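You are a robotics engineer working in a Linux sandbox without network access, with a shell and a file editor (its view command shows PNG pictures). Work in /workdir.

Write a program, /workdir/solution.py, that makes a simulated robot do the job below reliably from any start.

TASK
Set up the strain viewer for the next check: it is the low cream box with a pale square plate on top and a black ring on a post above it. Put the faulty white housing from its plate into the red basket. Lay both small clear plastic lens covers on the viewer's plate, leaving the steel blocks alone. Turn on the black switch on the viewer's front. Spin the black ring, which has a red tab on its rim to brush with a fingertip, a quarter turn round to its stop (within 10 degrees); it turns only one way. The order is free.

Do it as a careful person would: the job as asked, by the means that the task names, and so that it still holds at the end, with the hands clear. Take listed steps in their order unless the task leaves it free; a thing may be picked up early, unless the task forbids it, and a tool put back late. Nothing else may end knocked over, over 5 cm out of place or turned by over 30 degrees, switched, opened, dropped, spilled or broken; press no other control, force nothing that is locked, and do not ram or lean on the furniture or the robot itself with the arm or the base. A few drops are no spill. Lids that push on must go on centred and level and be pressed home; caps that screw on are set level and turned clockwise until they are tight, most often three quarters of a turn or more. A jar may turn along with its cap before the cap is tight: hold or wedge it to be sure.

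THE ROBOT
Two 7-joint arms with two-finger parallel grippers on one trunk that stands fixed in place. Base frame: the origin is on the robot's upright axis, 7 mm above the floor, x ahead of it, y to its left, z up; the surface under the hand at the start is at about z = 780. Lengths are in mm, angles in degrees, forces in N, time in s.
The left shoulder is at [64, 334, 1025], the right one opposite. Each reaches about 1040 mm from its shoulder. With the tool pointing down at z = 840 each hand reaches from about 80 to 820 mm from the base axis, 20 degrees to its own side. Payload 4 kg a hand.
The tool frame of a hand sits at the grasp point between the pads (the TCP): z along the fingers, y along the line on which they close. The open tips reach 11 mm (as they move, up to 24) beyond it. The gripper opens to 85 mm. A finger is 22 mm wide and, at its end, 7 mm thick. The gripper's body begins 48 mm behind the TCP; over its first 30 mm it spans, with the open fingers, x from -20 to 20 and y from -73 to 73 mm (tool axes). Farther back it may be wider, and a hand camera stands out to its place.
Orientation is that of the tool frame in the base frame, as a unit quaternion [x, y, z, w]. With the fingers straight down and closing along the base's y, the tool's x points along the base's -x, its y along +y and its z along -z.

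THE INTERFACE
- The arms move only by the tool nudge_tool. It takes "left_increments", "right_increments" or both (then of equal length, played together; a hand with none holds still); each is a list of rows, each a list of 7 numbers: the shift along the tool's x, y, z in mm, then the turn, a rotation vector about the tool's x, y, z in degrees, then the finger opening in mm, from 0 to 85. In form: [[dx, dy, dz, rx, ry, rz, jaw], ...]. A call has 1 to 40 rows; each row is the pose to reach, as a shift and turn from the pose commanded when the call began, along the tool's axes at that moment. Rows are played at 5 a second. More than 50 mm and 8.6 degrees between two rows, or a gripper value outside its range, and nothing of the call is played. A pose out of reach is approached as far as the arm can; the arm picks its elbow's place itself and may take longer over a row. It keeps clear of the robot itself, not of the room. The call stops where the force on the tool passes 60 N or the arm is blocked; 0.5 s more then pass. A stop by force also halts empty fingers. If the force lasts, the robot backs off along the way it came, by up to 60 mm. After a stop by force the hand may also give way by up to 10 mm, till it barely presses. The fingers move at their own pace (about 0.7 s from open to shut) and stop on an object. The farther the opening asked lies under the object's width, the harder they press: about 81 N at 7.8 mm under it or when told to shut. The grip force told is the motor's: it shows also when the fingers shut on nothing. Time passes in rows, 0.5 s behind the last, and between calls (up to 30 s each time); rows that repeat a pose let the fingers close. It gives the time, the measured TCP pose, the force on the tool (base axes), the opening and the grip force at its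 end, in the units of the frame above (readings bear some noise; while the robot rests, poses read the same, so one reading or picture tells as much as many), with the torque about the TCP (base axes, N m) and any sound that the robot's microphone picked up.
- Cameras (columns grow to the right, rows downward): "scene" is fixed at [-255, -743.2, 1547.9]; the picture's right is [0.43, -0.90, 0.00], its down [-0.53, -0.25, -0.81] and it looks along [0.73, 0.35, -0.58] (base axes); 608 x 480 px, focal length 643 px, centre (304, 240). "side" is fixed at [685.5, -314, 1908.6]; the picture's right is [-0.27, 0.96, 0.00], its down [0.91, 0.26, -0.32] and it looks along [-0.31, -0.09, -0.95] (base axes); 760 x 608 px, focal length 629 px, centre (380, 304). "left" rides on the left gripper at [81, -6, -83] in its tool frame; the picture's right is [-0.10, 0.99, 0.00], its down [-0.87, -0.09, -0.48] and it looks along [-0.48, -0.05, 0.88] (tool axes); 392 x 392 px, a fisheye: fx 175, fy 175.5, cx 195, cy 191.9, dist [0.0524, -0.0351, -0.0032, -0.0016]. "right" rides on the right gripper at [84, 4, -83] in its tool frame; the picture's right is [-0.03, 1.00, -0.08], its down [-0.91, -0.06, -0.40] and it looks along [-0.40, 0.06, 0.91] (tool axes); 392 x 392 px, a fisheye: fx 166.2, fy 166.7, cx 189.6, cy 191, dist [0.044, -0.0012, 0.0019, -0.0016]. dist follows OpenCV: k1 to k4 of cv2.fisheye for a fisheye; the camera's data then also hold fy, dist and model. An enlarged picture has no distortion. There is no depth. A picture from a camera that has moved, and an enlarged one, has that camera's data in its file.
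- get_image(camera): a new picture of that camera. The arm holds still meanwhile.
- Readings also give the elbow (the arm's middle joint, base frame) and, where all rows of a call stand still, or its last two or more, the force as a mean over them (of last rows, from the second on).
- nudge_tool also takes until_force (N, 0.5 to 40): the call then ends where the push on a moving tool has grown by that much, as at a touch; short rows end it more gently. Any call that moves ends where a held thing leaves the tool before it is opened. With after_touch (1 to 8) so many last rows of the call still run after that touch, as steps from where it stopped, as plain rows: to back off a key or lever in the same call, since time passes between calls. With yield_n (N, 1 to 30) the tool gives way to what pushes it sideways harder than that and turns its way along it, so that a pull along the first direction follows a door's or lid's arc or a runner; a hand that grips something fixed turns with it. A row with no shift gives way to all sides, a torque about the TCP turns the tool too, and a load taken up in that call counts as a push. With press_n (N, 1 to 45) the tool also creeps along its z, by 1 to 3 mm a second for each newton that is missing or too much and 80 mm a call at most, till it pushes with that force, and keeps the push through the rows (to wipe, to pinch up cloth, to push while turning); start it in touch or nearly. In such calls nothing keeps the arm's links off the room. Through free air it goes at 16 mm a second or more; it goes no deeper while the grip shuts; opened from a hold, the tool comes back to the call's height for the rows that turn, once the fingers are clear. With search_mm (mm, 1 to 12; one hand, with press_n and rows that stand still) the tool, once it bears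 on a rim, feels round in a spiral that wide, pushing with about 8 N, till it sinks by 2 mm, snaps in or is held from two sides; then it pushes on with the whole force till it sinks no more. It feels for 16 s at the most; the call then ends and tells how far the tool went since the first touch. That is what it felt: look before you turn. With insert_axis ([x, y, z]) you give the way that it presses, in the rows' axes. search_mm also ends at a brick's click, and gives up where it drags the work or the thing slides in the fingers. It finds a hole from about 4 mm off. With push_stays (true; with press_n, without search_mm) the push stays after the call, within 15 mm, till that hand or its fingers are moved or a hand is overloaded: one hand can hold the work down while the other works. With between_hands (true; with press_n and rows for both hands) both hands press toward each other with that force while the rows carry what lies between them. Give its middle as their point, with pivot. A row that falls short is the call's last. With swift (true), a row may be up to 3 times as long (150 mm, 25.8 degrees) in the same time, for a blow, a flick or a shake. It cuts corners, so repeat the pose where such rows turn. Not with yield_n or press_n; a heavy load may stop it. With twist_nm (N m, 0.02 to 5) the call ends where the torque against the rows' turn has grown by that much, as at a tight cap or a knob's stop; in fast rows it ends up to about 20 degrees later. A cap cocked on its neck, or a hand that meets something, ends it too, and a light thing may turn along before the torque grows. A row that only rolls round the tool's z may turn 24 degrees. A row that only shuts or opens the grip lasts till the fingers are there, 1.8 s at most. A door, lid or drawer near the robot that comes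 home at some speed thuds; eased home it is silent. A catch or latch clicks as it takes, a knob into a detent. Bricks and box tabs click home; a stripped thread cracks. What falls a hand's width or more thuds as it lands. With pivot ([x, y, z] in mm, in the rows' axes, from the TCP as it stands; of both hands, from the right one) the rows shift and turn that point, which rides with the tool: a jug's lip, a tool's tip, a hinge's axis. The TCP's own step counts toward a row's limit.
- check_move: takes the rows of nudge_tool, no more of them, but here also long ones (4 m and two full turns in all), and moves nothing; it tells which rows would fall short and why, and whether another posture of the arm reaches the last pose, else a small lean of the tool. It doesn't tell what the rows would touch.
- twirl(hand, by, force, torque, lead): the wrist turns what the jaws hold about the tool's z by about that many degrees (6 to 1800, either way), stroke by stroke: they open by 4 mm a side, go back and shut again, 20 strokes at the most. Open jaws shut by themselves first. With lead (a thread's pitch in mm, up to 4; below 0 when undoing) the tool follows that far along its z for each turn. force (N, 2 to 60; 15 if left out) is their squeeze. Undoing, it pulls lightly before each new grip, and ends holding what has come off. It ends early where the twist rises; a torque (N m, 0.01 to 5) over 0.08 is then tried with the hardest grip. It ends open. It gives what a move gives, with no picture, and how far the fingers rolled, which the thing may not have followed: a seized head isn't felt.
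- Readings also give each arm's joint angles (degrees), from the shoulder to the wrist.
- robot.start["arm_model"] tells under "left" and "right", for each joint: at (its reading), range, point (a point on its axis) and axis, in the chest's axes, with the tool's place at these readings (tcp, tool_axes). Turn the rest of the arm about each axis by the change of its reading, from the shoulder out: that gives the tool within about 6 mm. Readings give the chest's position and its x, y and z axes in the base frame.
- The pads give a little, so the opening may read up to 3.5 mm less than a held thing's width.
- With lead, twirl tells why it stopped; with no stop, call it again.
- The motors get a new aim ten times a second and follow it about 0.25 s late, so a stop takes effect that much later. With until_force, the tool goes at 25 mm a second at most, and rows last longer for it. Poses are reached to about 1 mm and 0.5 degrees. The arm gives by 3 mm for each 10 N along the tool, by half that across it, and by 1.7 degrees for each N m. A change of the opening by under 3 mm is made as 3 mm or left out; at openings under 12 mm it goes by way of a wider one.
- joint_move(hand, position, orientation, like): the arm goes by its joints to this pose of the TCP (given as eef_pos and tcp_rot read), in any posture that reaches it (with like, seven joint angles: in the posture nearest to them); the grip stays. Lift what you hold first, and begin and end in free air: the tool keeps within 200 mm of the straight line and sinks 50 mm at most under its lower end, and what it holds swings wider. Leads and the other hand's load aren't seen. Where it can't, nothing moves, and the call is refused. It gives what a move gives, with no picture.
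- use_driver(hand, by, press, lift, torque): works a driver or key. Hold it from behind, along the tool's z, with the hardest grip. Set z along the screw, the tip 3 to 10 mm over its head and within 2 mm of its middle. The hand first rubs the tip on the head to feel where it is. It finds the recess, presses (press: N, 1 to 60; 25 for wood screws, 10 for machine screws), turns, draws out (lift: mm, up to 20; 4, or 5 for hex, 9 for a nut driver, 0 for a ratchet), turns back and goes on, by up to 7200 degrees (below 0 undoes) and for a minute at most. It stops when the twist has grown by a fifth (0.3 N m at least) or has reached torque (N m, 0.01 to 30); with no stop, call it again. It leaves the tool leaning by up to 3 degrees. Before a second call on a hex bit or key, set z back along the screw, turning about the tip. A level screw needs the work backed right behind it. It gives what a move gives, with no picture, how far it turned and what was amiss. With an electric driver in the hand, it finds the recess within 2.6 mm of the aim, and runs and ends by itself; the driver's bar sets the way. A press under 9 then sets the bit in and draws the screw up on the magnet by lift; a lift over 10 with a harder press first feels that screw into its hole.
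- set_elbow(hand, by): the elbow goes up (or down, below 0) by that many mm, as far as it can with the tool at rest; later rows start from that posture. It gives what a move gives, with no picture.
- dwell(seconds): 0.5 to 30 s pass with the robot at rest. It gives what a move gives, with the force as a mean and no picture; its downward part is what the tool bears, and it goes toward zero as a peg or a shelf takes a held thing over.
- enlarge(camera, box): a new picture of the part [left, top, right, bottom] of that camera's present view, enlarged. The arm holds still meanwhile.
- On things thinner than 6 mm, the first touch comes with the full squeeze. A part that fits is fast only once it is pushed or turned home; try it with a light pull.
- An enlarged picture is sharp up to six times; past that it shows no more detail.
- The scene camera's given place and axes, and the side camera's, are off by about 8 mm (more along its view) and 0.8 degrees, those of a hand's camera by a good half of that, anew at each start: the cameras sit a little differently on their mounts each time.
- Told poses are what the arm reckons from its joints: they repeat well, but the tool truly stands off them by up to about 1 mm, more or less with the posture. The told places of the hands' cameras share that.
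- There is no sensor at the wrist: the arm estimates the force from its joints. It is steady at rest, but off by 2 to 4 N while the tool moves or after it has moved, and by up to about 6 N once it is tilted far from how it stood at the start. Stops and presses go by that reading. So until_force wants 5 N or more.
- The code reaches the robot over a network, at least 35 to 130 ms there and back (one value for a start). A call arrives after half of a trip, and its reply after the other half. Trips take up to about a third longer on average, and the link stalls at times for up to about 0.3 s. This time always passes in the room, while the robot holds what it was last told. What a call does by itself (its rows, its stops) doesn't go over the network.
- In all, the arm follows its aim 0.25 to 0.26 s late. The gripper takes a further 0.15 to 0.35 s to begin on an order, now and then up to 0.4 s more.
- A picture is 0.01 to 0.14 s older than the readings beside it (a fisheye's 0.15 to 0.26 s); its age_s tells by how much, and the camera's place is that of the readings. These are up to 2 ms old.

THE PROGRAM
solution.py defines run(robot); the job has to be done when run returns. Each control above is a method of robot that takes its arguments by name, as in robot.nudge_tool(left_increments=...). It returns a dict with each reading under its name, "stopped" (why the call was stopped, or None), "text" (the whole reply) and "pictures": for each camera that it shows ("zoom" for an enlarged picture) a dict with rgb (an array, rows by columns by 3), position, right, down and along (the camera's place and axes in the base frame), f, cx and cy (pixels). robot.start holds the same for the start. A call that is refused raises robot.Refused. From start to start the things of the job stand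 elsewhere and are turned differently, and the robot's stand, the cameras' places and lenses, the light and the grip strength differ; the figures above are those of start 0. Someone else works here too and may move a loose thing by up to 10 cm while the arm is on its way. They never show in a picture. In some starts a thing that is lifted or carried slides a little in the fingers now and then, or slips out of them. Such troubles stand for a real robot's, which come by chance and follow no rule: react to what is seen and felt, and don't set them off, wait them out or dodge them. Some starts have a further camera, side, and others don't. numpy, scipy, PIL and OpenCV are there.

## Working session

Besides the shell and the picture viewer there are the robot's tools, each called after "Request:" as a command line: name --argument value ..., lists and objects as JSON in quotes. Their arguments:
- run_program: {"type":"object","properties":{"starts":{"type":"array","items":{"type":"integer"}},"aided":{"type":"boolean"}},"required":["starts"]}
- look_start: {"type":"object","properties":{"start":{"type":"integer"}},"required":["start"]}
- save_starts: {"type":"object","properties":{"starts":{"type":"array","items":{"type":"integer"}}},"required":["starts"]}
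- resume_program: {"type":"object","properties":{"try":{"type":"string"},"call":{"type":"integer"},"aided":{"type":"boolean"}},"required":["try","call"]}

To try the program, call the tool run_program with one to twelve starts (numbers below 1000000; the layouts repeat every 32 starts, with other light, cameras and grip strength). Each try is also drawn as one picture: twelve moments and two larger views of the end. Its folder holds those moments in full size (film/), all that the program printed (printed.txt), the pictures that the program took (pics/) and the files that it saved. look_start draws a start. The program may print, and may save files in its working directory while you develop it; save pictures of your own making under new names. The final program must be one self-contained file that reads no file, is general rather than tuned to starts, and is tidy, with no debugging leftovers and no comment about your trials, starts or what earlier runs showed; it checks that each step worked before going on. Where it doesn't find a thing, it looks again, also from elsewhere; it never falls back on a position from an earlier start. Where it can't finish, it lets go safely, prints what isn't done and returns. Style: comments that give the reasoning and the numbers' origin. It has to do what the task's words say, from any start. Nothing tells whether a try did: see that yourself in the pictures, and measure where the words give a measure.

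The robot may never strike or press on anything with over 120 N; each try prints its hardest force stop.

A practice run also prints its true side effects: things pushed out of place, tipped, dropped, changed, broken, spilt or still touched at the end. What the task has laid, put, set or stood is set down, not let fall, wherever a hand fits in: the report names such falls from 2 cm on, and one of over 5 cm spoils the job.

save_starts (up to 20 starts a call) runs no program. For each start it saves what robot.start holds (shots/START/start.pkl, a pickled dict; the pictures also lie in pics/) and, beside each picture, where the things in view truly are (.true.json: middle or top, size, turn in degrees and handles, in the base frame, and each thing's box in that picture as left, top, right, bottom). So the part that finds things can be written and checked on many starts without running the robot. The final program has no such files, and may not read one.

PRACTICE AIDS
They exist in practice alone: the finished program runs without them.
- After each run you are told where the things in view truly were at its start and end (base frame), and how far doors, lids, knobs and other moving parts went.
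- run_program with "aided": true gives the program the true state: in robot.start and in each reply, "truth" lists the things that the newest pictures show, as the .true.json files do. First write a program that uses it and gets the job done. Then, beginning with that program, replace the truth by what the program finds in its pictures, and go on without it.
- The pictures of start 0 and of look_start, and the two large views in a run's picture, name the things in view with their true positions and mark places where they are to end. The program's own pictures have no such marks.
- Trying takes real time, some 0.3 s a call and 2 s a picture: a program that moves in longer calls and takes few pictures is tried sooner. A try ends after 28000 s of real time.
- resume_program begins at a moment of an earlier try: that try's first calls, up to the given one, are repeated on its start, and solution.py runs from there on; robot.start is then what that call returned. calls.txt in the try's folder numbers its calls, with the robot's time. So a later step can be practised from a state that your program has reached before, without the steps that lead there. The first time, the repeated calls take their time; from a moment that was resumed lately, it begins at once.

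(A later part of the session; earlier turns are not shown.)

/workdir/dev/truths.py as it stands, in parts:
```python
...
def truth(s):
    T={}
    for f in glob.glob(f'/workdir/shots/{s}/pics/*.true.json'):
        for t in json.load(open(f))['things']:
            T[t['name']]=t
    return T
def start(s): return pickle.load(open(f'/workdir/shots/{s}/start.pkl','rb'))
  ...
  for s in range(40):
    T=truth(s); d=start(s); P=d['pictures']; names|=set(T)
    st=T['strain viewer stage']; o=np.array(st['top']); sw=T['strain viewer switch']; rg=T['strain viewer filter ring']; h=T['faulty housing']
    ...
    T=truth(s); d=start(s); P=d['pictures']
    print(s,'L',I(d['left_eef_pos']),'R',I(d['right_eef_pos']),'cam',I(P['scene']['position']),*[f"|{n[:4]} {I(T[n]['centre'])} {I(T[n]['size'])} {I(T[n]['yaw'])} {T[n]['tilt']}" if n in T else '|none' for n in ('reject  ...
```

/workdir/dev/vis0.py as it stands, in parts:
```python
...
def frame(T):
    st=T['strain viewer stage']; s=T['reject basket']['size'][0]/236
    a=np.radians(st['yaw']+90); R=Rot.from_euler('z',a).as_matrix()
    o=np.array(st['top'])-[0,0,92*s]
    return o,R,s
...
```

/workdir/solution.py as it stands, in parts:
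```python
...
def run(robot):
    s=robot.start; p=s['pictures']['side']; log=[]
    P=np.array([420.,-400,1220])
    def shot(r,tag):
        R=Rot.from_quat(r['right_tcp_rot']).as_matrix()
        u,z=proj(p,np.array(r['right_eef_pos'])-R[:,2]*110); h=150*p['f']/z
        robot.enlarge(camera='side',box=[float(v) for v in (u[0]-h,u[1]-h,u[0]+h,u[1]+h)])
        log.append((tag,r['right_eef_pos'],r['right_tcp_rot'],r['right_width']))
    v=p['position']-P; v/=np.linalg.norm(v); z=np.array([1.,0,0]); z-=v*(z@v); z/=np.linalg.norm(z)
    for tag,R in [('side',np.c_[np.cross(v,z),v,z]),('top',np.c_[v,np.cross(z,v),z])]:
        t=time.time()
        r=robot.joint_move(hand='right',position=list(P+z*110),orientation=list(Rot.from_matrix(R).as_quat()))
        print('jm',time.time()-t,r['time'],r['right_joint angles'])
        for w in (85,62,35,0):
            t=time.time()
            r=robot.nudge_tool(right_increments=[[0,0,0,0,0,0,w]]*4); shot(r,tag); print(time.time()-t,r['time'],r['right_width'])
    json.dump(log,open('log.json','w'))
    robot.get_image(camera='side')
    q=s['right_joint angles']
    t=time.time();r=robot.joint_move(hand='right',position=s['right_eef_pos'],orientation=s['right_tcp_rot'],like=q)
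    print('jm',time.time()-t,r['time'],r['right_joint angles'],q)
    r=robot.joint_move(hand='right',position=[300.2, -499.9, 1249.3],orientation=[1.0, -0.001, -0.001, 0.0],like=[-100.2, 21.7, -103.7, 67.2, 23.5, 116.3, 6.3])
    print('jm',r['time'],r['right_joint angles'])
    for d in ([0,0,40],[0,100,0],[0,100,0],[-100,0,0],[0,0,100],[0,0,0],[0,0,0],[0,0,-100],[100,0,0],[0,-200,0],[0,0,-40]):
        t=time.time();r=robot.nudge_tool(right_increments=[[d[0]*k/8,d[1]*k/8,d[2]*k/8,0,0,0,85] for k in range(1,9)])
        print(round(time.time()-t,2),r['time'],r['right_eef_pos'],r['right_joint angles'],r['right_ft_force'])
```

View /workdir/dev/m1.png

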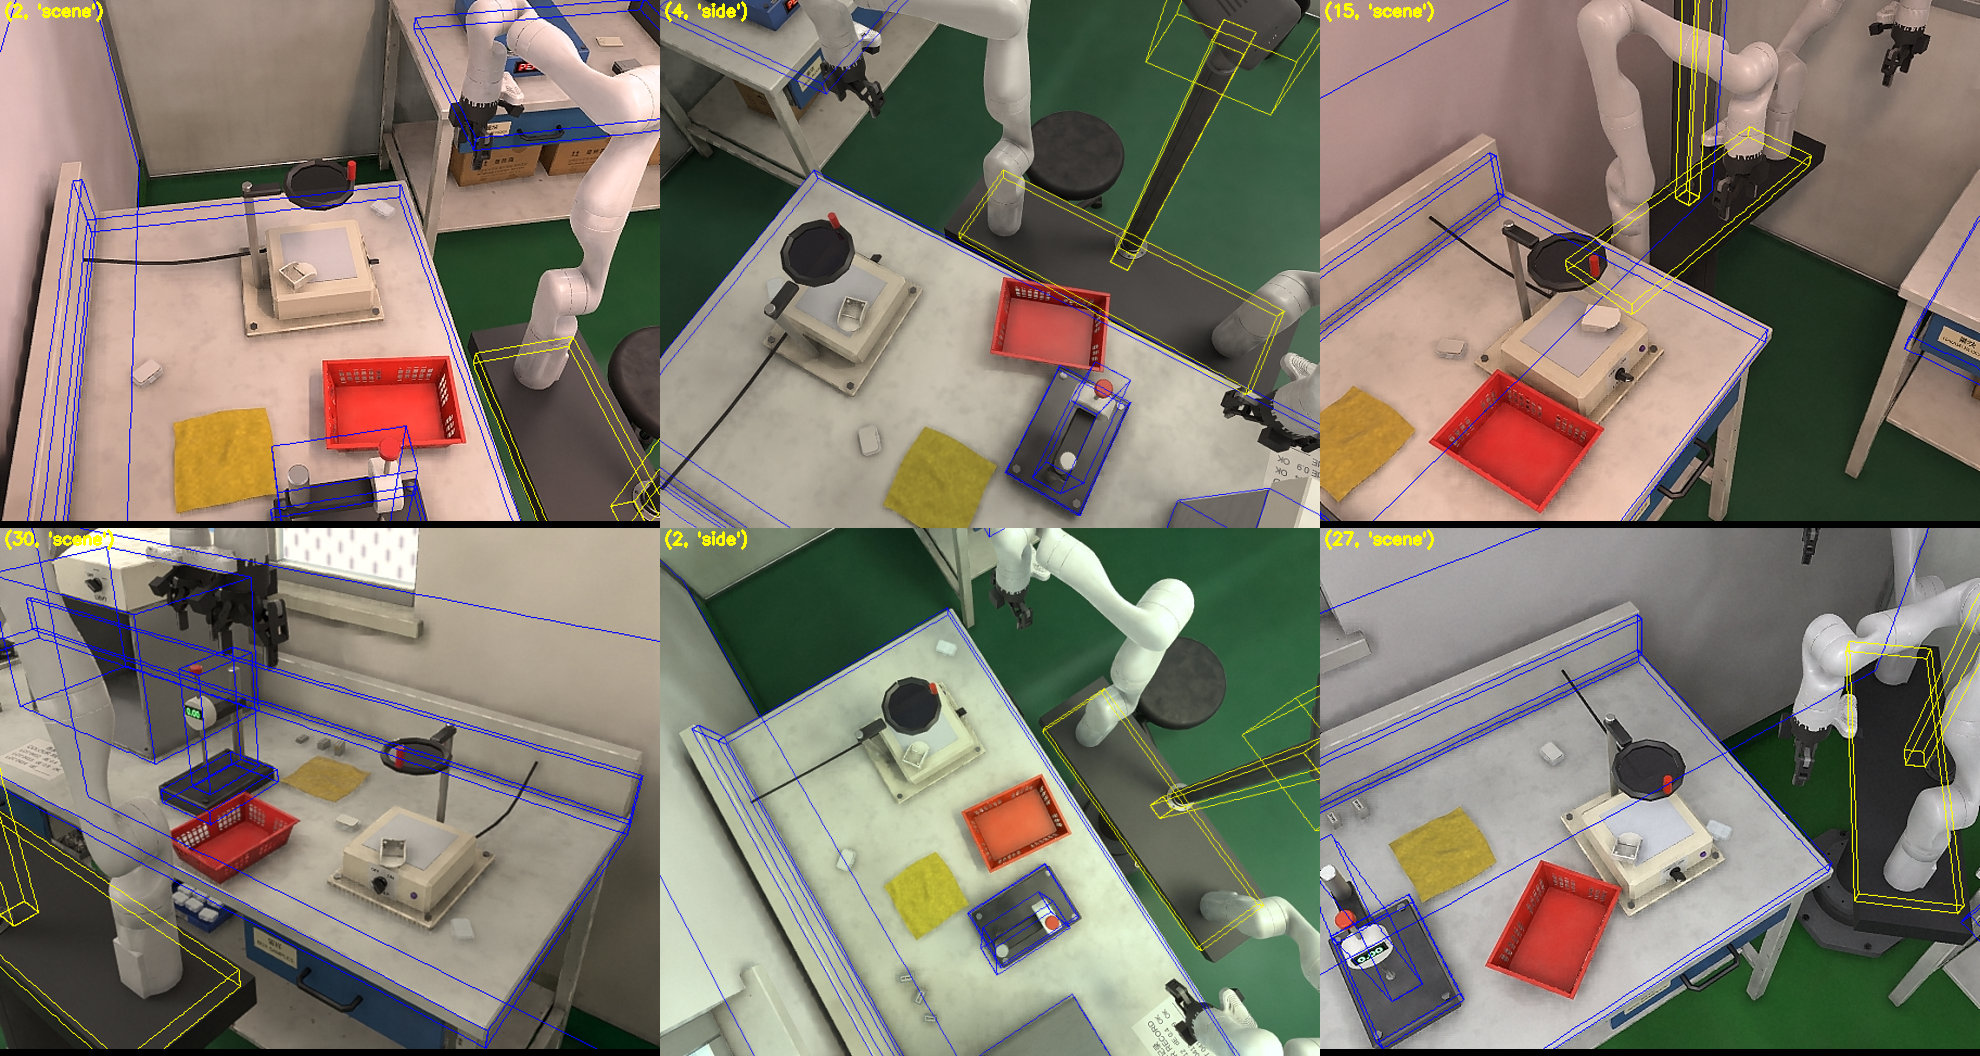

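```bash
mkdir -p /workdir/dev/src; cd /workdir/dev
cat > src/10_base.py <<'E'
import itertools
from collections import namedtuple

import cv2
import numpy as np
from scipy.spatial import ConvexHull
from scipy.spatial.transform import Rotation

# ----------------------------------------------------------------------------------------------
# Geometry helpers. Lengths are in mm; a pose is a 4 x 4 matrix in the base frame.
# ----------------------------------------------------------------------------------------------

EX, EY, EZ = np.eye(3)


def unit(v):
    v = np.asarray(v, float)
    return v / (np.linalg.norm(v, axis=-1, keepdims=True) + 1e-12)


def spin(axis, degrees):
    return Rotation.from_rotvec(unit(axis) * np.radians(degrees)).as_matrix()


def heading(degrees):
    return np.array([np.cos(np.radians(degrees)), np.sin(np.radians(degrees)), 0.0])


def pose(axes, origin):
    out = np.zeros(np.shape(axes)[:-2] + (4, 4))
    out[..., :3, :3], out[..., :3, 3], out[..., 3, 3] = axes, origin, 1.0
    return out


def tool_pose(y, z, origin):
    """The tool with its fingers along z, closing along y."""
    return pose(np.column_stack([np.cross(y, z), y, z]), origin)


def shifted(frame, by):
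    return pose(frame[:3, :3], frame[:3, 3] + by)


def apply(frame, points):
    return np.asarray(points, float) @ frame[:3, :3].T + frame[:3, 3]


class Place(namedtuple("Place", "x y z yaw scale pitch roll", defaults=(0.0, 0.0))):
    """Where a thing is: the middle of its foot, its turn (degrees) and its size against the model."""

    @property
    def foot(self):
        return np.array(self[:3])

    @property
    def axes(self):
        return Rotation.from_euler("ZYX", [self.yaw, self.pitch, self.roll], degrees=True).as_matrix()

    def to_base(self, points):
        return self.scale * np.asarray(points, float) @ self.axes.T + self.foot

    def to_model(self, points):
        return (np.asarray(points, float) - self.foot) @ self.axes / self.scale


class Trouble(Exception):
    """A step didn't work; the message says why."""


E
cat > src/20_arm.py <<'E'
# ----------------------------------------------------------------------------------------------
# The arm: kinematics from robot.start["arm_model"], and its outline as spheres.
# ----------------------------------------------------------------------------------------------

PAD_HALF = 11.0       # half of a finger's 22 mm
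WIDE_OPEN = 85.0


def tip_reach(opening):
    """How far the tips stand beyond the TCP. The fingers swing on 57 mm links, which gives the
    stated 11 mm when open and 24 mm when shut."""
    return np.sqrt(57.15 ** 2 - (opening / 2 - 5.5) ** 2) - 32.5


def finger_spheres(opening):
    """Rows of x, y, z, radius in the tool frame: the pads and their backing, true to size."""
    tip, y = tip_reach(opening), opening / 2
    one = [(x, y + 3.5, tip - back, 3.5) for x in (-8, 8) for back in (3, 12, 22, 33)]
    one += [(0, y + 3.5, tip - 3, 3.5)] + [(0, y + 7, tip - back, 7) for back in (11, 22, 33)]
    return np.vstack([one, np.array(one) * [1, -1, 1, 1]])


def body_spheres(opening, camera):
    """The rest of the hand, read off pictures of it and made about 3 mm too large."""
    tip, y = tip_reach(opening), opening / 2
    outer, crank = np.array([y + 25, tip - 51]), np.array([57 + opening / 14, -63 - opening / 3.6])
    side = [(x, y + 7.5, tip - 46, 10) for x in (-8, 8)] + [(x, *outer, 10) for x in (-6, 6)]
    side += [(0, *(outer + crank) / 2, 16), (0, *crank, 16), (0, y / 2 + 10, tip / 2 - 63, 21),
             (0, 18, -78, 31),        # palm
             (-37, 8, -101, 27),      # box on the side away from the camera
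             (55, 31, -150, 27)]      # white module behind the camera
    middle = [(0, 0, z, 44) for z in (-120, -150, -180, -210)]
    middle += [(55, 0, -150, 27), (55, 0, -115, 14), (*camera, 25)]
    return np.vstack([side, np.array(side) * [1, -1, 1, 1], middle])


class Arm:
    """Joint angles are in radians here; every method works on many postures at once."""

    def __init__(self, hand, start):
        model = start["arm_model"][hand]
        chest = pose(np.transpose(start["chest axes"]), start["chest position"])
        self.hand = hand
        self.at = np.radians(model["at"])
        self.low, self.high = np.radians(model["range"]).T
        self.points = apply(chest, model["point"])
        self.axes = unit(np.array(model["axis"]) @ chest[:3, :3].T)
        tool_axes = Rotation.from_matrix(np.transpose(model["tool_axes"])).as_matrix()
        self.tool = chest @ pose(tool_axes, model["tcp"])
        # With all joints at zero the arm stands straight up and its axes lie along z and y in turn.
        tool, points, axes = (a[0] for a in self.forward(np.zeros(7)))
        self.signs = np.sign(axes[:, 1] + axes[:, 2])
        self.zero_axes = tool[:3, :3]
        self.shoulder = np.array([*points[0, :2], points[1, 2]])
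        self.upper, self.fore, self.wrist = np.diff([*points[1::2, 2], tool[2, 3]])
        picture = start["pictures"][hand]
        camera = pose(np.column_stack([picture[k] for k in ("right", "down", "along")]), picture["position"])
        self.camera = np.linalg.inv(self.read_pose(start)) @ camera
        self.camera_body = apply(self.camera, [0, 0, -16])     # a 26 mm cube behind the lens

    def read_pose(self, reading):
        axes = Rotation.from_quat(reading[self.hand + "_tcp_rot"]).as_matrix()
        return pose(axes, reading[self.hand + "_eef_pos"])

    def read_joints(self, reading):
        return np.radians(reading[self.hand + "_joint angles"])

    def forward(self, q):
        """The tool's pose, and each joint's point and axis."""
        q = np.atleast_2d(q) - self.at
        points, axes = np.empty((2, len(q), 7, 3))
        turned, shift = np.tile(np.eye(3), (len(q), 1, 1)), np.zeros((len(q), 3))
        for i in range(7):
            points[:, i], axes[:, i] = turned @ self.points[i] + shift, turned @ self.axes[i]
            k, angle = np.cross(np.eye(3), self.axes[i]), q[:, i, None, None]
            turned = turned @ (np.eye(3) + np.sin(angle) * k + (1 - np.cos(angle)) * (k @ k))
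            shift = points[:, i] - turned @ self.points[i]
        return pose(turned, shift) @ self.tool, points, axes

    def follow(self, q, goals, rounds=4):
        """The postures that reach the goals with the least joint motion, and whether they do.
        Turns are weighed by the hand's length, 300 mm."""
        for round_ in range(rounds + 1):
            tool, points, axes = self.forward(q)
            turn = np.cross(tool[:, :3, :3], goals[:, :3, :3], axis=1).sum(2) / 2
            error = np.hstack([goals[:, :3, 3] - tool[:, :3, 3], 300 * turn])
            if round_ == rounds:
                return q, np.linalg.norm(error, axis=1) < 2.0
            effect = np.concatenate([np.cross(axes, tool[:, None, :3, 3] - points), 300 * axes], axis=2)
            normal = effect.transpose(0, 2, 1) @ effect + 25 * np.eye(6)
            q = q + np.clip((effect @ np.linalg.solve(normal, error[..., None]))[..., 0], -0.5, 0.5)

    def slack(self, q):
        """Degrees left to the nearest joint limit."""
        return np.degrees(np.minimum(q - self.low, self.high - q).min(-1))

    def wrist_offset(self, goals):
        return goals[..., :3, 3] - self.wrist * goals[..., :3, 2] - self.shoulder

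    def may_reach(self, goals):
        """The elbow's limit of 145 degrees keeps the wrist some 245 mm from the shoulder."""
        distance = np.linalg.norm(self.wrist_offset(goals), axis=-1)
        return (distance > 250) & (distance < self.upper + self.fore - 3)

    def postures(self, goals):
        """All ways to reach each goal: the elbow swung round in steps, the shoulder and the wrist
        flipped or not. The closed form leaves out the links' small offsets; follow() adds them."""
        swings = np.radians(np.arange(-90, 91, 22.5))
        index = np.repeat(np.arange(len(goals)), len(swings))
        swing = np.tile(swings, len(goals))[:, None]
        offset = self.wrist_offset(goals[index])
        distance, way = np.linalg.norm(offset, axis=1, keepdims=True), unit(offset)
        along = (distance ** 2 + self.upper ** 2 - self.fore ** 2) / (2 * distance)
        up = unit(EZ - way * way[:, 2:])
        out = np.cos(swing) * up + np.sin(swing) * np.cross(way, up)
        elbow = way * along + out * np.sqrt(np.maximum(self.upper ** 2 - along ** 2, 1))
        upper, fore = unit(elbow), unit(offset - elbow)
        hinge = unit(np.cross(upper, fore)) * self.signs[3]
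        bend = np.arccos(np.clip((upper * fore).sum(1), -1, 1)) * self.signs[3]

        def ball_joint(m):
            angles = np.column_stack([np.arctan2(m[:, 1, 2], m[:, 0, 2]), np.arccos(np.clip(m[:, 2, 2], -1, 1)),
                                      np.arctan2(m[:, 2, 1], -m[:, 2, 0])])
            return angles, angles * [1, -1, 1] + [np.pi, 0, np.pi]

        shoulders = ball_joint(np.stack([np.cross(hinge, upper), hinge, upper], axis=2))
        to_fore = np.stack([np.cross(hinge, fore), hinge, fore], axis=1)
        wrists = ball_joint(to_fore @ goals[index, :3, :3] @ self.zero_axes.T)
        q = np.vstack([np.column_stack([s, bend, w]) for s in shoulders for w in wrists]) * self.signs
        q, index = (q + np.pi) % (2 * np.pi) - np.pi, np.tile(index, 4)
        inside = self.slack(q) > 0
        return q[inside], index[inside]

    def link_spheres(self, tool, points, axes):
        """Centres and radii along the upper arm, the forearm and the wrist. The links are 90 mm
        thick, more at the hinges; the radii allow for an elbow that picks its own place."""
        shoulder, elbow, wrist = points[:, 1], points[:, 3], points[:, 5]
        spheres = [(shoulder + t * (elbow - shoulder), 62) for t in (0.2, 0.4, 0.6, 0.8)]
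        spheres += [(elbow + side * axes[:, 3], 70) for side in (-30, 30)]
        spheres += [(elbow + t * (wrist - elbow), 60) for t in (0.22, 0.42, 0.62, 0.82)]
        spheres += [(wrist + side * axes[:, 5], 55) for side in (-25, 25)]
        spheres += [(wrist + ahead * tool[:, :3, 2], radius) for ahead, radius in ((35, 66), (70, 54))]
        return np.stack([s[0] for s in spheres], axis=1), np.array([s[1] for s in spheres], float)

    def outline(self, reading):
        """The whole arm as it stands, as rows of x, y, z, radius in the base frame."""
        opening = reading[self.hand + "_width"]
        hand = np.vstack([finger_spheres(opening) + [0, 0, 0, 3], body_spheres(opening, self.camera_body)])
        hand[:, :3] = apply(self.read_pose(reading), hand[:, :3])
        centres, radii = self.link_spheres(*self.forward(self.read_joints(reading)))
        column = [(*(self.shoulder - down * EZ), 65) for down in (0, 80, 160, 240)]
        return np.vstack([column, np.column_stack([centres[0], radii]), hand])


E
cat > src/30_shapes.py <<'E'
# ----------------------------------------------------------------------------------------------
# Shapes. They were measured on rectified pictures and are given at the workplace's middle size;
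# the whole workplace is up to 8 percent larger or smaller, and that factor is found with the
# viewer. The viewer's frame: origin on the bench under the plate's middle, x from its front to
# its back, z up.
# ----------------------------------------------------------------------------------------------

BENCH_HEIGHT = 820.0
BENCH = (-260.0, -300.0, 470.0, 780.0)     # the top from its edges to the upstand and the light booth
BOX_TOP, PLATE_TOP = 90.0, 92.0
RING_MIDDLE = np.array([-5.0, 0.0, 283.0])
RING_TOP, TAB_TOP, TAB_ORBIT, TAB_RADIUS = 291.0, 325.0, 60.0, 7.2
SWITCH_HUB = np.array([-108.0, 0.0, 52.0])  # where the paddle leaves its collar
PADDLE_THICKNESS = 10.0
COVER_SIZE = np.array([53.0, 35.0, 15.5])
HOUSING_SIZE = np.array([67.0, 48.0, 20.0])
BASKET_SIZE = np.array([236.0, 176.0, 61.0])
BASKET_FLOOR = 5.0

# What the arm keeps off: name, lowest corner, highest corner and the radius of the upright edges.
# The viewer is bolted to the bench, so the other fixtures are given in its frame too.
FIXTURES = [
    ("bench", (-260, -300, -800), (490, 2500, 0), 0),
    ("box", (-100, -100, 0), (100, 100, PLATE_TOP), 0),
    ("foot", (-120, -120, 0), (160, 120, 17), 0),
    ("post", (115, -10, 0), (135, 10, 300), 10),
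    ("post", (65, -12, 275), (135, 12, 290), 0),
    ("ring", (-72, -67, 275), (62, 67, RING_TOP), 67),
    ("switch", (-129, -14, 38), (-100, 14, 66), 0),
    ("cable", (100, -82, 0), (190, -62, 36), 0),
    ("cable", (190, -86, 0), (380, -66, 24), 0),
    ("cable", (380, -86, 0), (470, -66, 70), 0),
    ("gauge", (-100, 470, 0), (140, 630, 40), 0),
    ("gauge", (-55, 510, 0), (135, 590, 355), 0),
    ("steel blocks", (340, 440, 0), (450, 660, 35), 0),
    ("light booth", (-20, 780, 0), (470, 1500, 530), 0),
    ("upstand", (465, -305, 0), (600, 2500, 160), 0),
    ("window sill", (470, 200, 0), (600, 2500, 1500), 0),
    ("wall", (545, -2500, -800), (900, 2500, 1500), 0),
    ("second bench", (-2500, -1500, -800), (-470, -470, 10), 0),
    ("second bench", (-2500, -1500, 0), (-520, -560, 700), 0),
]

# The robot's own stand in the base frame, 20 mm too large: beam, mast and head.
STAND = [
    ("stand", (-110, -490, 0), (195, 490, 760), 0),
    ("stand", (-90, -55, 740), (20, 55, 1500), 30),
    ("stand", (-160, -150, 1440), (100, 150, 1800), 30),
]


def tab_position(turn):
    """The tab points to the viewer's front at 0 and goes round anticlockwise, seen from above."""
    return RING_MIDDLE * [1, 1, 0] - TAB_ORBIT * heading(turn)


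def tab_block(turn):
    x, y, _ = tab_position(turn)
    return [("tab", (x - 8, y - 8, RING_TOP), (x + 8, y + 8, TAB_TOP), 8)]


def solid_block(name, size):
    return [(name, size * [-0.5, -0.5, 0], size * [0.5, 0.5, 1], 5)]


def basket_blocks():
    """The walls flare from a floor of 190 x 130 to the rim; each is taken as three steps."""
    blocks = [("basket floor", (-95, -65, 0), (95, 65, BASKET_FLOOR), 0)]
    for low, high, inner, outer in ((0, 20, 0, 12), (20, 40, 5, 17), (40, BASKET_SIZE[2], 10, 23)):
        x0, x1, y0, y1 = 95 + inner, 95 + outer, 65 + inner, 65 + outer
        for a, b in (((x0, -y1), (x1, y1)), ((-x1, -y1), (-x0, y1)), ((-x1, y0), (x1, y1)), ((-x1, -y1), (x1, -y0))):
            blocks.append(("basket", (*a, low), (*b, high), 0))
    return blocks


E
cat > src/40_plan.py <<'E'
# ----------------------------------------------------------------------------------------------
# Planning: clearances, postures for a stroke of the tool, and ways through free air.
# ----------------------------------------------------------------------------------------------

NO_LOAD = np.zeros((0, 4))
WORK_GAP = 1.5       # least gap during a slow stroke, over the 3 mm in the hand's outline
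TRAVEL_GAP = 16.0    # gap wanted while the arm goes by its joints

# A stroke is a short row of tool poses that begins in free air. cost ranks it among its rivals;
# note carries what the step needs to know about it.
Stroke = namedtuple("Stroke", "poses cost note")
Option = namedtuple("Option", "stroke first last cost")     # with the postures at its two ends


class Room:
    """Upright blocks with rounded edges, and the idle arm."""

    def __init__(self, groups, idle_arm):
        rows, self.names = [], []
        for place, blocks in groups + [(Place(0, 0, 0, 0, 1), STAND)]:
            for name, low, high, radius in blocks:
                low, high = np.array(low, float), np.array(high, float)
                half = place.scale * ((high - low) / 2 - [radius, radius, 0])
                rows.append([*place.to_base((low + high) / 2), *heading(place.yaw)[:2], *half, place.scale * radius])
                self.names.append(name)
        for x, y, z, radius in idle_arm[idle_arm[:, 3] > 30]:
            # The small parts of that hand lie within 70 mm of its large ones.
            radius += 70 if radius < 50 else 20
            rows.append([x, y, z, 1, 0, 0, 0, radius, radius])
            self.names.append("idle arm")
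        self.rows = np.array(rows, np.float32)

    @staticmethod
    def distances(points, rows):
        x, y, z, cos, sin, half_x, half_y, half_z, radius = rows.T
        points = points.astype(np.float32)
        dx, dy = points[:, :1] - x, points[:, 1:2] - y

        def corner(a, b):
            return np.sqrt(np.maximum(a, 0) ** 2 + np.maximum(b, 0) ** 2) + np.minimum(np.maximum(a, b), 0)

        flat = corner(np.abs(cos * dx + sin * dy) - half_x, np.abs(cos * dy - sin * dx) - half_y) - radius
        return corner(flat, np.abs(points[:, 2:] - z) - half_z)

    def gap(self, centres, radii, touching=()):
        """For each set of spheres, the least gap to the blocks not named in touching, up to 60 mm.
        A block that is far from a ball round all the spheres is left out, for speed."""
        rows = self.rows[[name not in touching for name in self.names]]
        out = np.full(len(centres), 60.0)
        for i in range(0, len(centres), 64):
            part = centres[i:i + 64]
            middle = part.mean(1)
            size = (np.linalg.norm(part - middle[:, None], axis=2) + radii).max()
            near = rows[self.distances(middle, rows).min(0) < size + 60]
            if len(near):
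                gaps = self.distances(part.reshape(-1, 3), near).min(1).reshape(len(part), -1) - radii
                out[i:i + 64] = np.minimum(gaps.min(1), 60.0)
        return out


def carried(tools, spheres):
    return spheres[:, :3] @ tools[:, :3, :3].transpose(0, 2, 1) + tools[:, None, :3, 3]


class Planner:
    """Plans for one arm with a given opening and load (spheres in the tool frame)."""

    def __init__(self, arm, room, opening, load=NO_LOAD):
        self.arm, self.room, self.load = arm, room, load
        self.fingers, self.body = finger_spheres(opening), body_spheres(opening, arm.camera_body)

    def hand_gap(self, tools, touching=(), loaded=True):
        """The fingers and the load may come up to the blocks named in touching; the body may not."""
        tips = np.vstack([self.fingers, self.load]) if loaded else self.fingers
        return np.minimum(self.room.gap(carried(tools, tips), tips[:, 3], touching),
                          self.room.gap(carried(tools, self.body), self.body[:, 3]))

    def arm_gap(self, q):
        """The links against the room, and the hand against the arm's own column and upper arm."""
        tools, points, axes = self.arm.forward(q)
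        centres, radii = self.arm.link_spheres(tools, points, axes)
        gap = self.room.gap(centres, radii)
        bulk = np.array([(0, 0, -15, 65), (0, 0, -70, 75), (40, 0, -130, 80), (0, 0, -220, 50), (0, 0, -300, 65)])
        hand, shoulder = carried(tools, bulk), points[:, None, 1]
        for link in (points[:, None, 3] - shoulder, -285 * EZ):
            along = np.clip(((hand - shoulder) * link).sum(-1) / (link * link).sum(-1), 0, 1)
            apart = np.linalg.norm(hand - shoulder - along[..., None] * link, axis=2) - bulk[:, 3] - 75
            gap = np.minimum(gap, apart.min(1))
        return gap

    def free_gap(self, q):
        return np.minimum(self.hand_gap(self.arm.forward(q)[0]), self.arm_gap(q))

    def options(self, strokes, touching=(), least=WORK_GAP, most=60):
        """The postures in which the best strokes can be made, cheapest first. Narrow gaps, joints
        near their limits and joints that have to race all add to a stroke's own cost."""
        strokes = [s for s in strokes if self.arm.may_reach(np.array(s.poses)).all()]
        if not strokes:
            return []
        poses = np.array([s.poses for s in strokes])
        # At the last pose a load rests where it lies or is to lie, so its own gap doesn't count.
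        gaps = np.array([self.hand_gap(poses[:, i], touching if i else (), i == 0 or i < poses.shape[1] - 1)
                         for i in range(poses.shape[1])])
        gap = np.minimum(gaps.min(0), gaps[0] - 6)
        cost = np.array([s.cost for s in strokes]) + 12 / (np.maximum(gap, 0) + 2)
        chosen = np.array([i for i in np.argsort(cost) if gap[i] >= least][:most], int)
        if not len(chosen):
            return []
        q, index = self.arm.postures(poses[chosen, 0])
        index, trail = chosen[index], np.zeros((len(q), 0, 7))
        for i in range(poses.shape[1]):
            q, reached = self.arm.follow(q, poses[index, i])
            good = reached & (self.arm.slack(q) > 3)
            q, index, trail = q[good], index[good], np.concatenate([trail, q[:, None]], axis=1)[good]
        if not len(q):
            return []
        checked = trail[:, sorted({*range(0, trail.shape[1], 2), trail.shape[1] - 1})]
        arm_gap = self.arm_gap(checked.reshape(-1, 7)).reshape(len(q), -1).min(1)
        race = np.degrees(np.abs(np.diff(trail, axis=1)).max(axis=(1, 2), initial=0))
        cost = cost[index] + 12 / (np.maximum(arm_gap, 0) + 4) + 12 / self.arm.slack(trail).min(1) + (race / 25) ** 2
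        return [Option(strokes[index[i]], trail[i, 0], trail[i, -1], cost[i])
                for i in np.argsort(cost) if arm_gap[i] >= least and race[i] < 45]

    def route(self, start, goal, wanted=TRAVEL_GAP, toll=None):
        """Postures from start to goal with straight, clear legs in joint space, or None.
        Way points are drawn round the straight line, ever wider. toll(tools) prices tool poses."""
        ends = np.array([start, goal])
        end_gaps, end_tools = self.free_gap(ends), self.arm.forward(ends)[0]

        def price(a, b, samples):
            t = np.linspace(0, 1, samples)[None, :, None]
            a, b = np.broadcast_arrays(np.atleast_2d(a), np.atleast_2d(b))
            q = (a[:, None] * (1 - t) + b[:, None] * t).reshape(-1, 7)
            # Near an end that is itself closer to something, the gap only has to grow.
            away = np.degrees(np.abs(q[:, None] - ends).max(2))
            need = np.minimum((end_gaps - 3 + 0.4 * away).min(1), wanted)
            cost = np.where(self.free_gap(q) >= need, 1.0, np.inf)
            if toll:
                cost += toll(self.arm.forward(q)[0], end_tools)
            length = np.abs(b - a).max(1) + 0.3 * np.linalg.norm(b - a, axis=1) + 0.01
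            return cost.reshape(len(a), -1).mean(1) * length

        def exact_price(way):
            # 1.2 degrees between samples are at most 20 mm at the hand.
            return sum(price(a, b, int(np.degrees(np.abs(b - a).max()) / 1.2) + 3)[0] for a, b in zip(way, way[1:]))

        direct = exact_price(ends)
        if np.isfinite(direct) and not toll:
            return [start, goal]
        draw = np.random.default_rng(0)
        for spread in (0.15, 0.3, 0.45, 0.6, 0.8, 1.0):
            t = np.clip(draw.uniform(-0.2, 1.2, (400, 1)), 0, 1)
            via = start * (1 - t) + goal * t + draw.normal(0, spread, (400, 7)) * draw.uniform(0.3, 1.2, (400, 1))
            via = via[self.arm.slack(via) > 5]
            via = via[self.free_gap(via) >= wanted][:120]
            if not len(via):
                continue
            out, home = price(start, via, 14), price(via, goal, 14)
            ways = [(direct, [])] + [(out[i] + home[i] + 0.3, [via[i]]) for i in range(len(via))]
            guess = out[:, None] + home[None] + 1.5 * np.abs(via[:, None] - via[None]).max(2)
            best = np.argsort(guess, axis=None)[:120]
            i, j = np.unravel_index(best[np.isfinite(guess.ravel()[best])], guess.shape)
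            if len(i):
                ways += zip(out[i] + price(via[i], via[j], 14) + home[j] + 0.6, map(list, zip(via[i], via[j])))
            for cost, between in sorted(ways, key=lambda w: w[0])[:15]:
                if np.isfinite(cost) and np.isfinite(exact_price([start, *between, goal])):
                    return [start, *between, goal]
        return [start, goal] if np.isfinite(direct) else None


E
cat > src/50_strokes.py <<'E'
# ----------------------------------------------------------------------------------------------
# Strokes: the tool's ways to take, set down, turn and look.
# ----------------------------------------------------------------------------------------------

TIP_LIFT = 2.5    # the pads' lowest corner over the surface: the cameras find heights to about 1 mm

# tool: the tool's pose in the thing's level frame. lean: the level direction from the thing to the
# wrist, in degrees in that frame. tilt: the fingers' angle from the upright.
Grip = namedtuple("Grip", "tool lean tilt width opening load cost")


def grips(size, scale, hold_at, sides, tilts, play):
    """Grips across a flat thing. The fingers close level and tilt about the line on which they
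    close, because the ring hangs over the plate and an upright hand doesn't fit under it.
    sides lists the leans, each with the width that the fingers meet and a cost."""
    radius = size[2] / 2
    spots = [np.linspace(radius - half, half - radius, n) for half, n in zip(size[:2] / 2 + 1, (4, 3))]
    spheres = scale * np.array([(x, y, radius, radius) for x in spots[0] for y in spots[1]])
    for (lean, width, cost), tilt, flip in itertools.product(sides, tilts, (1, -1)):
        width *= scale
        z = -np.sin(np.radians(tilt)) * heading(lean) - np.cos(np.radians(tilt)) * EZ
        tool = tool_pose(flip * heading(lean + 90), z, np.zeros(3))
        pad = apply(tool, [(x, 0, tip_reach(width) - back) for x in np.linspace(-PAD_HALF, PAD_HALF, 12)
                           for back in range(0, 38, 2)])
        lift = TIP_LIFT - pad[:, 2].min()
        # The part of the pad that lies on the thing's side is centred on the place to hold.
        contact = pad[pad[:, 2] + lift < scale * size[2]].mean(0)
        tool = shifted(tool, [scale * hold_at - contact[0], -contact[1], lift])
        load = np.column_stack([apply(np.linalg.inv(tool), spheres[:, :3]), spheres[:, 3]])
        yield Grip(tool, lean, tilt, width, min(width + 2 * play, WIDE_OPEN), load, cost + (tilt / 60) ** 2)


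def landings(grip, place, cost=0.0, rise=50.0):
    """Strokes that end with the grip on a thing at this place: in from one of several slopes,
    and the last 14 mm straight down."""
    end = pose(spin(EZ, place.yaw), place.foot) @ grip.tool
    above = shifted(end, 14 * EZ)
    for slope in {0, min(grip.tilt, 45), 70}:
        way = np.sin(np.radians(slope)) * heading(place.yaw + grip.lean) + np.cos(np.radians(slope)) * EZ
        poses = [shifted(above, rise * t * way) for t in (1, 2 / 3, 1 / 3, 0)] + [end]
        yield Stroke(poses, cost, place)


def switch_strokes(viewer, turn):
    """Take the paddle by its faces and turn it about the switch's axis, from turn to 90 degrees.
    The fingers may come at any slant from the axis that lies in the paddle's plane; the slant may
    also change on the way, with the pads swivelling on the paddle, where the arm needs that."""
    axis = viewer.axes[:, 0]
    opening = PADDLE_THICKNESS * viewer.scale

    def holding(angle, slant, flip):
        blade = viewer.axes @ spin(EX, angle - 45) @ EZ     # off is 45 degrees left of the upright
        z = np.cos(np.radians(slant)) * axis - np.sin(np.radians(slant)) * blade
        side = np.sin(np.radians(slant)) * axis + np.cos(np.radians(slant)) * blade
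        # The pads' leading corner stops 2.5 mm short of the collar, at such a height on the paddle
        # that they bear on both sides of the axis.
        corner = viewer.to_base(SWITCH_HUB) - 2.5 * axis + (11 - 23 * slant / 90) * blade
        return tool_pose(flip * np.cross(axis, blade), z, corner - PAD_HALF * side - tip_reach(opening) * z)

    for first, change, flip in itertools.product(range(20, 91, 10), (0, -15, 15, -30, 30), (1, -1)):
        if 20 <= first + change <= 90:
            arc = [holding(turn + t * (90 - turn), first + t * change, flip) for t in np.linspace(0, 1, 9)]
            come = [shifted(arc[0], -back * arc[0][:3, 2]) for back in (55, 28)]
            leave = [shifted(arc[-1], -back * arc[-1][:3, 2]) for back in (28, 55)]
            yield Stroke(come + arc + leave, abs(change) / 10, None)


def ring_strokes(viewer, turn, beyond):
    """Brush the tab round with the shut fingers' tip, from turn to some degrees beyond the stop.
    The fingers keep their direction and only roll, so that their broad edge always faces the tab."""
    tip = tip_reach(0)
    # The shut fingers' outline: 13 mm thick at the tip, and 27 mm from 6 mm behind it.
    outline = np.array([(sx * x, sy * y, tip - back) for sx in (-1, 1) for sy in (-1, 1)
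                        for x, y, first in ((PAD_HALF, 6.5, 0), (7.5, 13.5, 6)) for back in range(first, 40, 2)])
    floor, top = (viewer.to_base([0, 0, z])[2] for z in (RING_TOP + 11, TAB_TOP))

    def brushing(angle, z):
        ahead = viewer.axes @ heading(angle - 90)
        tool = tool_pose(unit(flip * (ahead - z * (ahead @ z))), z, np.zeros(3))
        points = apply(tool, outline)
        lift = floor - points[:, 2].min()
        points = points[points[:, 2] + lift < top]
        reach = points @ ahead
        across = np.cross(EZ, ahead)
        middle = (points[reach > reach.max() - 2] @ across).mean()
        touch = viewer.to_base(tab_position(angle)) - viewer.scale * TAB_RADIUS * ahead
        return shifted(tool, (touch - reach.max() * ahead - middle * across) * [1, 1, 0] + lift * EZ)

    leans = [(0, 0)] + list(itertools.product((15, 30, 42, 54), range(0, 360, 20)))
    for (tilt, lean), flip in itertools.product(leans, (1, -1)):
        z = -np.sin(np.radians(tilt)) * heading(lean) - np.cos(np.radians(tilt)) * EZ
        arc = [brushing(angle, z) for angle in np.linspace(turn - 10, 90 + beyond, 10)]
        back = brushing(80, z)
        yield Stroke([shifted(arc[0], 45 * EZ)] + arc + [back, shifted(back, 45 * EZ)], (tilt / 35) ** 2, None)


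def look_strokes(arm, target, distances, elevations, azimuths=range(0, 360, 30)):
    """Poses from which the hand's camera sees the target. It is kept 18 degrees above the middle
    of the picture, which leaves some 27 degrees round it free of the fingers."""
    ray = arm.camera[:3, :3] @ spin(EX, 18) @ EZ
    in_tool = tool_pose(unit(np.cross(ray, EX)), ray, arm.camera[:3, 3])
    for distance, elevation, azimuth in itertools.product(distances, elevations, azimuths):
        out = np.cos(np.radians(elevation)) * heading(azimuth) + np.sin(np.radians(elevation)) * EZ
        eye = target + distance * out
        for roll in range(0, 360, 45):
            in_base = tool_pose(spin(out, roll) @ heading(azimuth + 90), -out, eye)
            yield Stroke([in_base @ np.linalg.inv(in_tool)], 0.0, eye)


E
cat > build.sh <<'E'
#!/bin/bash
cd /workdir/dev; cat src/*.py > lib.py; cat lib.py "$@" > ../solution.py
E
chmod +x build.sh; ./build.sh
cat > feas.py <<'E'
from lib import *; from truths import *; import time,sys
def places(T):
    s=T['reject basket']['size'][0]/236; st=T['strain viewer stage']
    v=Place(*st['top'][:2],st['top'][2]-92*s,st['yaw']+90,s)
    g=lambda n,z:Place(*T[n]['centre'][:2],z,T[n]['yaw'],s)
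    return v,g('reject basket',v.z),g('faulty housing',st['top'][2]),[g('sample lens cover',v.z),g('dull lens cover',v.z)]
if __name__=='__main__':
 a=Arm('right',start(0)); print(a.signs,a.upper,a.fore,a.wrist,a.forward(np.radians([[-87.6, 32.7, -74.3, 50.4, 35.0, 115.2, 32.4],[-118.1, 30.4, -82.9, 80.7, 30.2, 94.6, 38.7]]))[0][:,:3,3])
 for n in range(32):
    d=start(n); v,b,h,cs=places(truth(n)); arms=sorted([Arm(k,d) for k in('left','right')],key=lambda a:np.linalg.norm(a.shoulder-v.foot)); arm=arms[0]
    t=time.time()
    base=[(v,FIXTURES+tab_block(0)),(b,basket_blocks())]
    room=Room(base+[(c,solid_block(f'c{i}',COVER_SIZE)) for i,c in enumerate(cs)],np.zeros((0,4)))
    out=[n,arm.hand]
    f=lambda o:f'{o[0].cost:.1f}({len(o)})' if o else 'NONE'
    out+=['sw',f(Planner(arm,room,26).options(list(switch_strokes(v,0)),('switch',))),'ring',f(Planner(arm,room,0).options(list(ring_strokes(v,0,5)),('tab',)))]
    def pair(gs,pl,touch,spots,touch2,rise):
        best=(99,);np_=0
        for g in gs:
            P=Planner(arm,room,g.opening,g.load); A=P.options(list(landings(g,pl)),touch)
            if not A: continue
            np_+=1
            B=Planner(arm,room,g.width+8,g.load).options([s for p in spots for s in landings(g,p,0,rise)],touch2,most=25)
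            if not B: continue
            D=np.abs(np.array([a.first for a in A])[:,None]-np.array([a.first for a in B])[None]).max(2)
            C=D+np.array([a.cost for a in A])[:,None]+np.array([a.cost for a in B])[None]+g.cost
            i,j=np.unravel_index(C.argmin(),C.shape)
            best=min(best,(round(float(C.min()),1),g.tilt,'up' if g.tool[2,0]>0 else 'dn',int(np.degrees(D[i,j]))))
        return np_,best
    spots=[Place(*b.to_base([x,y,BASKET_FLOOR]),b.yaw+a,v.scale) for x in(-50,0,50) for y in(-20,0,20) for a in range(0,360,30)]
    out+=['H',pair(grips(HOUSING_SIZE,v.scale,-8,[(0,48,0),(180,48,0)],(10,20,30,38,46,54,62),7),h,('box',),spots,('basket floor','bench'),75)]
    spots=[Place(*v.to_base([x,y,PLATE_TOP]),v.yaw+a,v.scale) for x in(-30,30) for y in(-30,30) for a in range(0,360,15)]
    for i,c in enumerate(cs):
        out+=['C',pair(grips(COVER_SIZE,v.scale,0,[(0,35,0),(180,35,0),(90,53,.5),(270,53,.5)],(30,38,46,54),7),c,('bench',f'c{i}'),spots,('box',),50)]
    print(*out,f'{time.time()-t:.0f}s',flush=True)
E
timeout 570 python3 feas.py
```

```text
[ 1.  1. -1.  1. -1.  1. -1.] 420.8021464425319 314.42240809518466 309.50018710204813 [[ 300.01814055 -700.0113904  1209.32782865]
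 [ 199.20969885 -699.46473685 1109.11089342]]
0 right sw 3.3(49) ring 1.9(543) H (7, (4.4, 30, 'dn', 27)) C (7, (4.0, 38, 'dn', 21)) C (10, (3.8, 38, 'dn', 22)) 2s
1 right sw 2.3(146) ring 2.6(315) H (0, (99,)) C (9, (2.5, 38, 'dn', 9)) C (7, (4.5, 38, 'dn', 14)) 1s
2 right sw 2.7(52) ring 2.3(382) H (1, (7.0, 20, 'dn', 51)) C (14, (3.0, 38, 'dn', 14)) C (6, (4.1, 38, 'dn', 57)) 2s
3 right sw NONE ring 2.6(455) H (9, (8.5, 54, 'up', 133)) C (11, (3.1, 38, 'dn', 16)) C (6, (4.4, 30, 'dn', 73)) 2s
4 right sw 3.0(62) ring 2.1(429) H (0, (99,)) C (7, (2.8, 38, 'dn', 19)) C (8, (3.3, 38, 'dn', 18)) 1s
5 right sw 3.0(44) ring 1.9(538) H (0, (99,)) C (7, (4.3, 46, 'dn', 11)) C (7, (4.9, 38, 'dn', 63)) 1s
6 right sw 1.9(240) ring 2.6(327) H (0, (99,)) C (16, (3.0, 30, 'dn', 14)) C (6, (3.2, 30, 'dn', 20)) 2s
7 right sw 2.2(203) ring 2.0(720) H (4, (6.7, 38, 'dn', 23)) C (6, (4.4, 38, 'dn', 14)) C (0, (99,)) 1s
8 right sw 3.4(56) ring 2.1(531) H (7, (5.3, 30, 'dn', 100)) C (10, (3.1, 38, 'dn', 18)) C (14, (2.9, 38, 'dn', 32)) 3s
9 right sw 2.1(185) ring 2.5(324) H (9, (3.6, 20, 'dn', 34)) C (7, (3.2, 38, 'dn', 24)) C (2, (4.0, 30, 'dn', 50)) 2s
10 right sw 4.6(20) ring 1.9(536) H (5, (4.6, 38, 'dn', 64)) C (14, (3.7, 46, 'dn', 29)) C (7, (4.0, 38, 'dn', 14)) 2s
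11 right sw 3.4(54) ring 1.9(703) H (1, (99,)) C (21, (3.6, 46, 'dn', 18)) C (6, (4.4, 38, 'dn', 47)) 2s
12 right sw 3.1(73) ring 1.9(613) H (5, (5.8, 38, 'dn', 91)) C (14, (4.7, 38, 'dn', 11)) C (12, (4.4, 38, 'dn', 34)) 2s
13 right sw 3.1(77) ring 1.9(662) H (7, (4.7, 38, 'dn', 90)) C (15, (3.2, 46, 'dn', 19)) C (7, (3.8, 38, 'dn', 45)) 2s
14 right sw 3.1(37) ring 1.9(870) H (0, (99,)) C (6, (5.6, 46, 'dn', 22)) C (0, (99,)) 1s
15 right sw NONE ring 3.1(271) H (8, (4.5, 38, 'dn', 41)) C (18, (3.4, 38, 'dn', 29)) C (11, (4.0, 30, 'dn', 39)) 3s
16 right sw 2.2(117) ring 2.0(833) H (0, (99,)) C (6, (5.7, 38, 'dn', 43)) C (4, (5.8, 38, 'dn', 51)) 1s
17 right sw NONE ring 1.9(596) H (5, (4.5, 38, 'dn', 21)) C (10, (5.3, 38, 'dn', 21)) C (11, (4.7, 38, 'dn', 55)) 2s
18 right sw 2.4(167) ring 2.1(727) H (6, (4.1, 38, 'dn', 45)) C (7, (3.7, 38, 'dn', 24)) C (2, (99,)) 1s
19 right sw 5.7(12) ring 2.0(814) H (5, (5.3, 38, 'dn', 57)) C (7, (4.8, 46, 'dn', 13)) C (9, (4.7, 38, 'dn', 36)) 2s
20 right sw 3.3(52) ring 2.1(441) H (6, (3.9, 30, 'dn', 22)) C (8, (3.1, 38, 'dn', 9)) C (0, (99,)) 1s
21 right sw 2.7(54) ring 2.3(385) H (0, (99,)) C (22, (3.0, 38, 'dn', 18)) C (8, (2.9, 38, 'dn', 29)) 3s
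22 right sw NONE ring 2.5(334) H (9, (4.5, 30, 'dn', 48)) C (17, (2.6, 38, 'dn', 13)) C (0, (99,)) 2s
23 right sw 3.2(46) ring 1.9(551) H (8, (4.2, 30, 'dn', 44)) C (7, (3.7, 38, 'dn', 27)) C (7, (4.4, 38, 'dn', 50)) 2s
24 right sw 2.3(78) ring 1.9(618) H (7, (4.5, 30, 'dn', 49)) C (9, (5.3, 46, 'dn', 14)) C (7, (3.6, 38, 'dn', 23)) 2s
25 right sw 3.1(61) ring 1.9(563) H (0, (99,)) C (7, (3.8, 38, 'dn', 13)) C (6, (3.9, 38, 'dn', 26)) 1s
26 right sw NONE ring 1.9(499) H (0, (99,)) C (14, (4.1, 46, 'dn', 28)) C (6, (3.3, 38, 'dn', 18)) 2s
27 left sw 1.5(190) ring 3.2(147) H (0, (99,)) C (0, (99,)) C (0, (99,)) 0s
28 right sw 4.7(16) ring 2.3(359) H (7, (4.7, 30, 'dn', 44)) C (8, (3.1, 38, 'dn', 22)) C (0, (99,)) 2s
29 right sw 3.2(42) ring 2.5(351) H (3, (6.4, 38, 'dn', 98)) C (12, (2.6, 38, 'dn', 11)) C (10, (3.6, 30, 'dn', 24)) 2s
30 right sw 3.4(71) ring 1.9(582) H (5, (4.5, 38, 'dn', 34)) C (9, (4.0, 38, 'dn', 10)) C (12, (4.0, 38, 'dn', 20)) 2s
31 right sw NONE ring 1.9(502) H (1, (99,)) C (11, (3.7, 38, 'dn', 10)) C (13, (3.8, 38, 'dn', 29)) 2s
```

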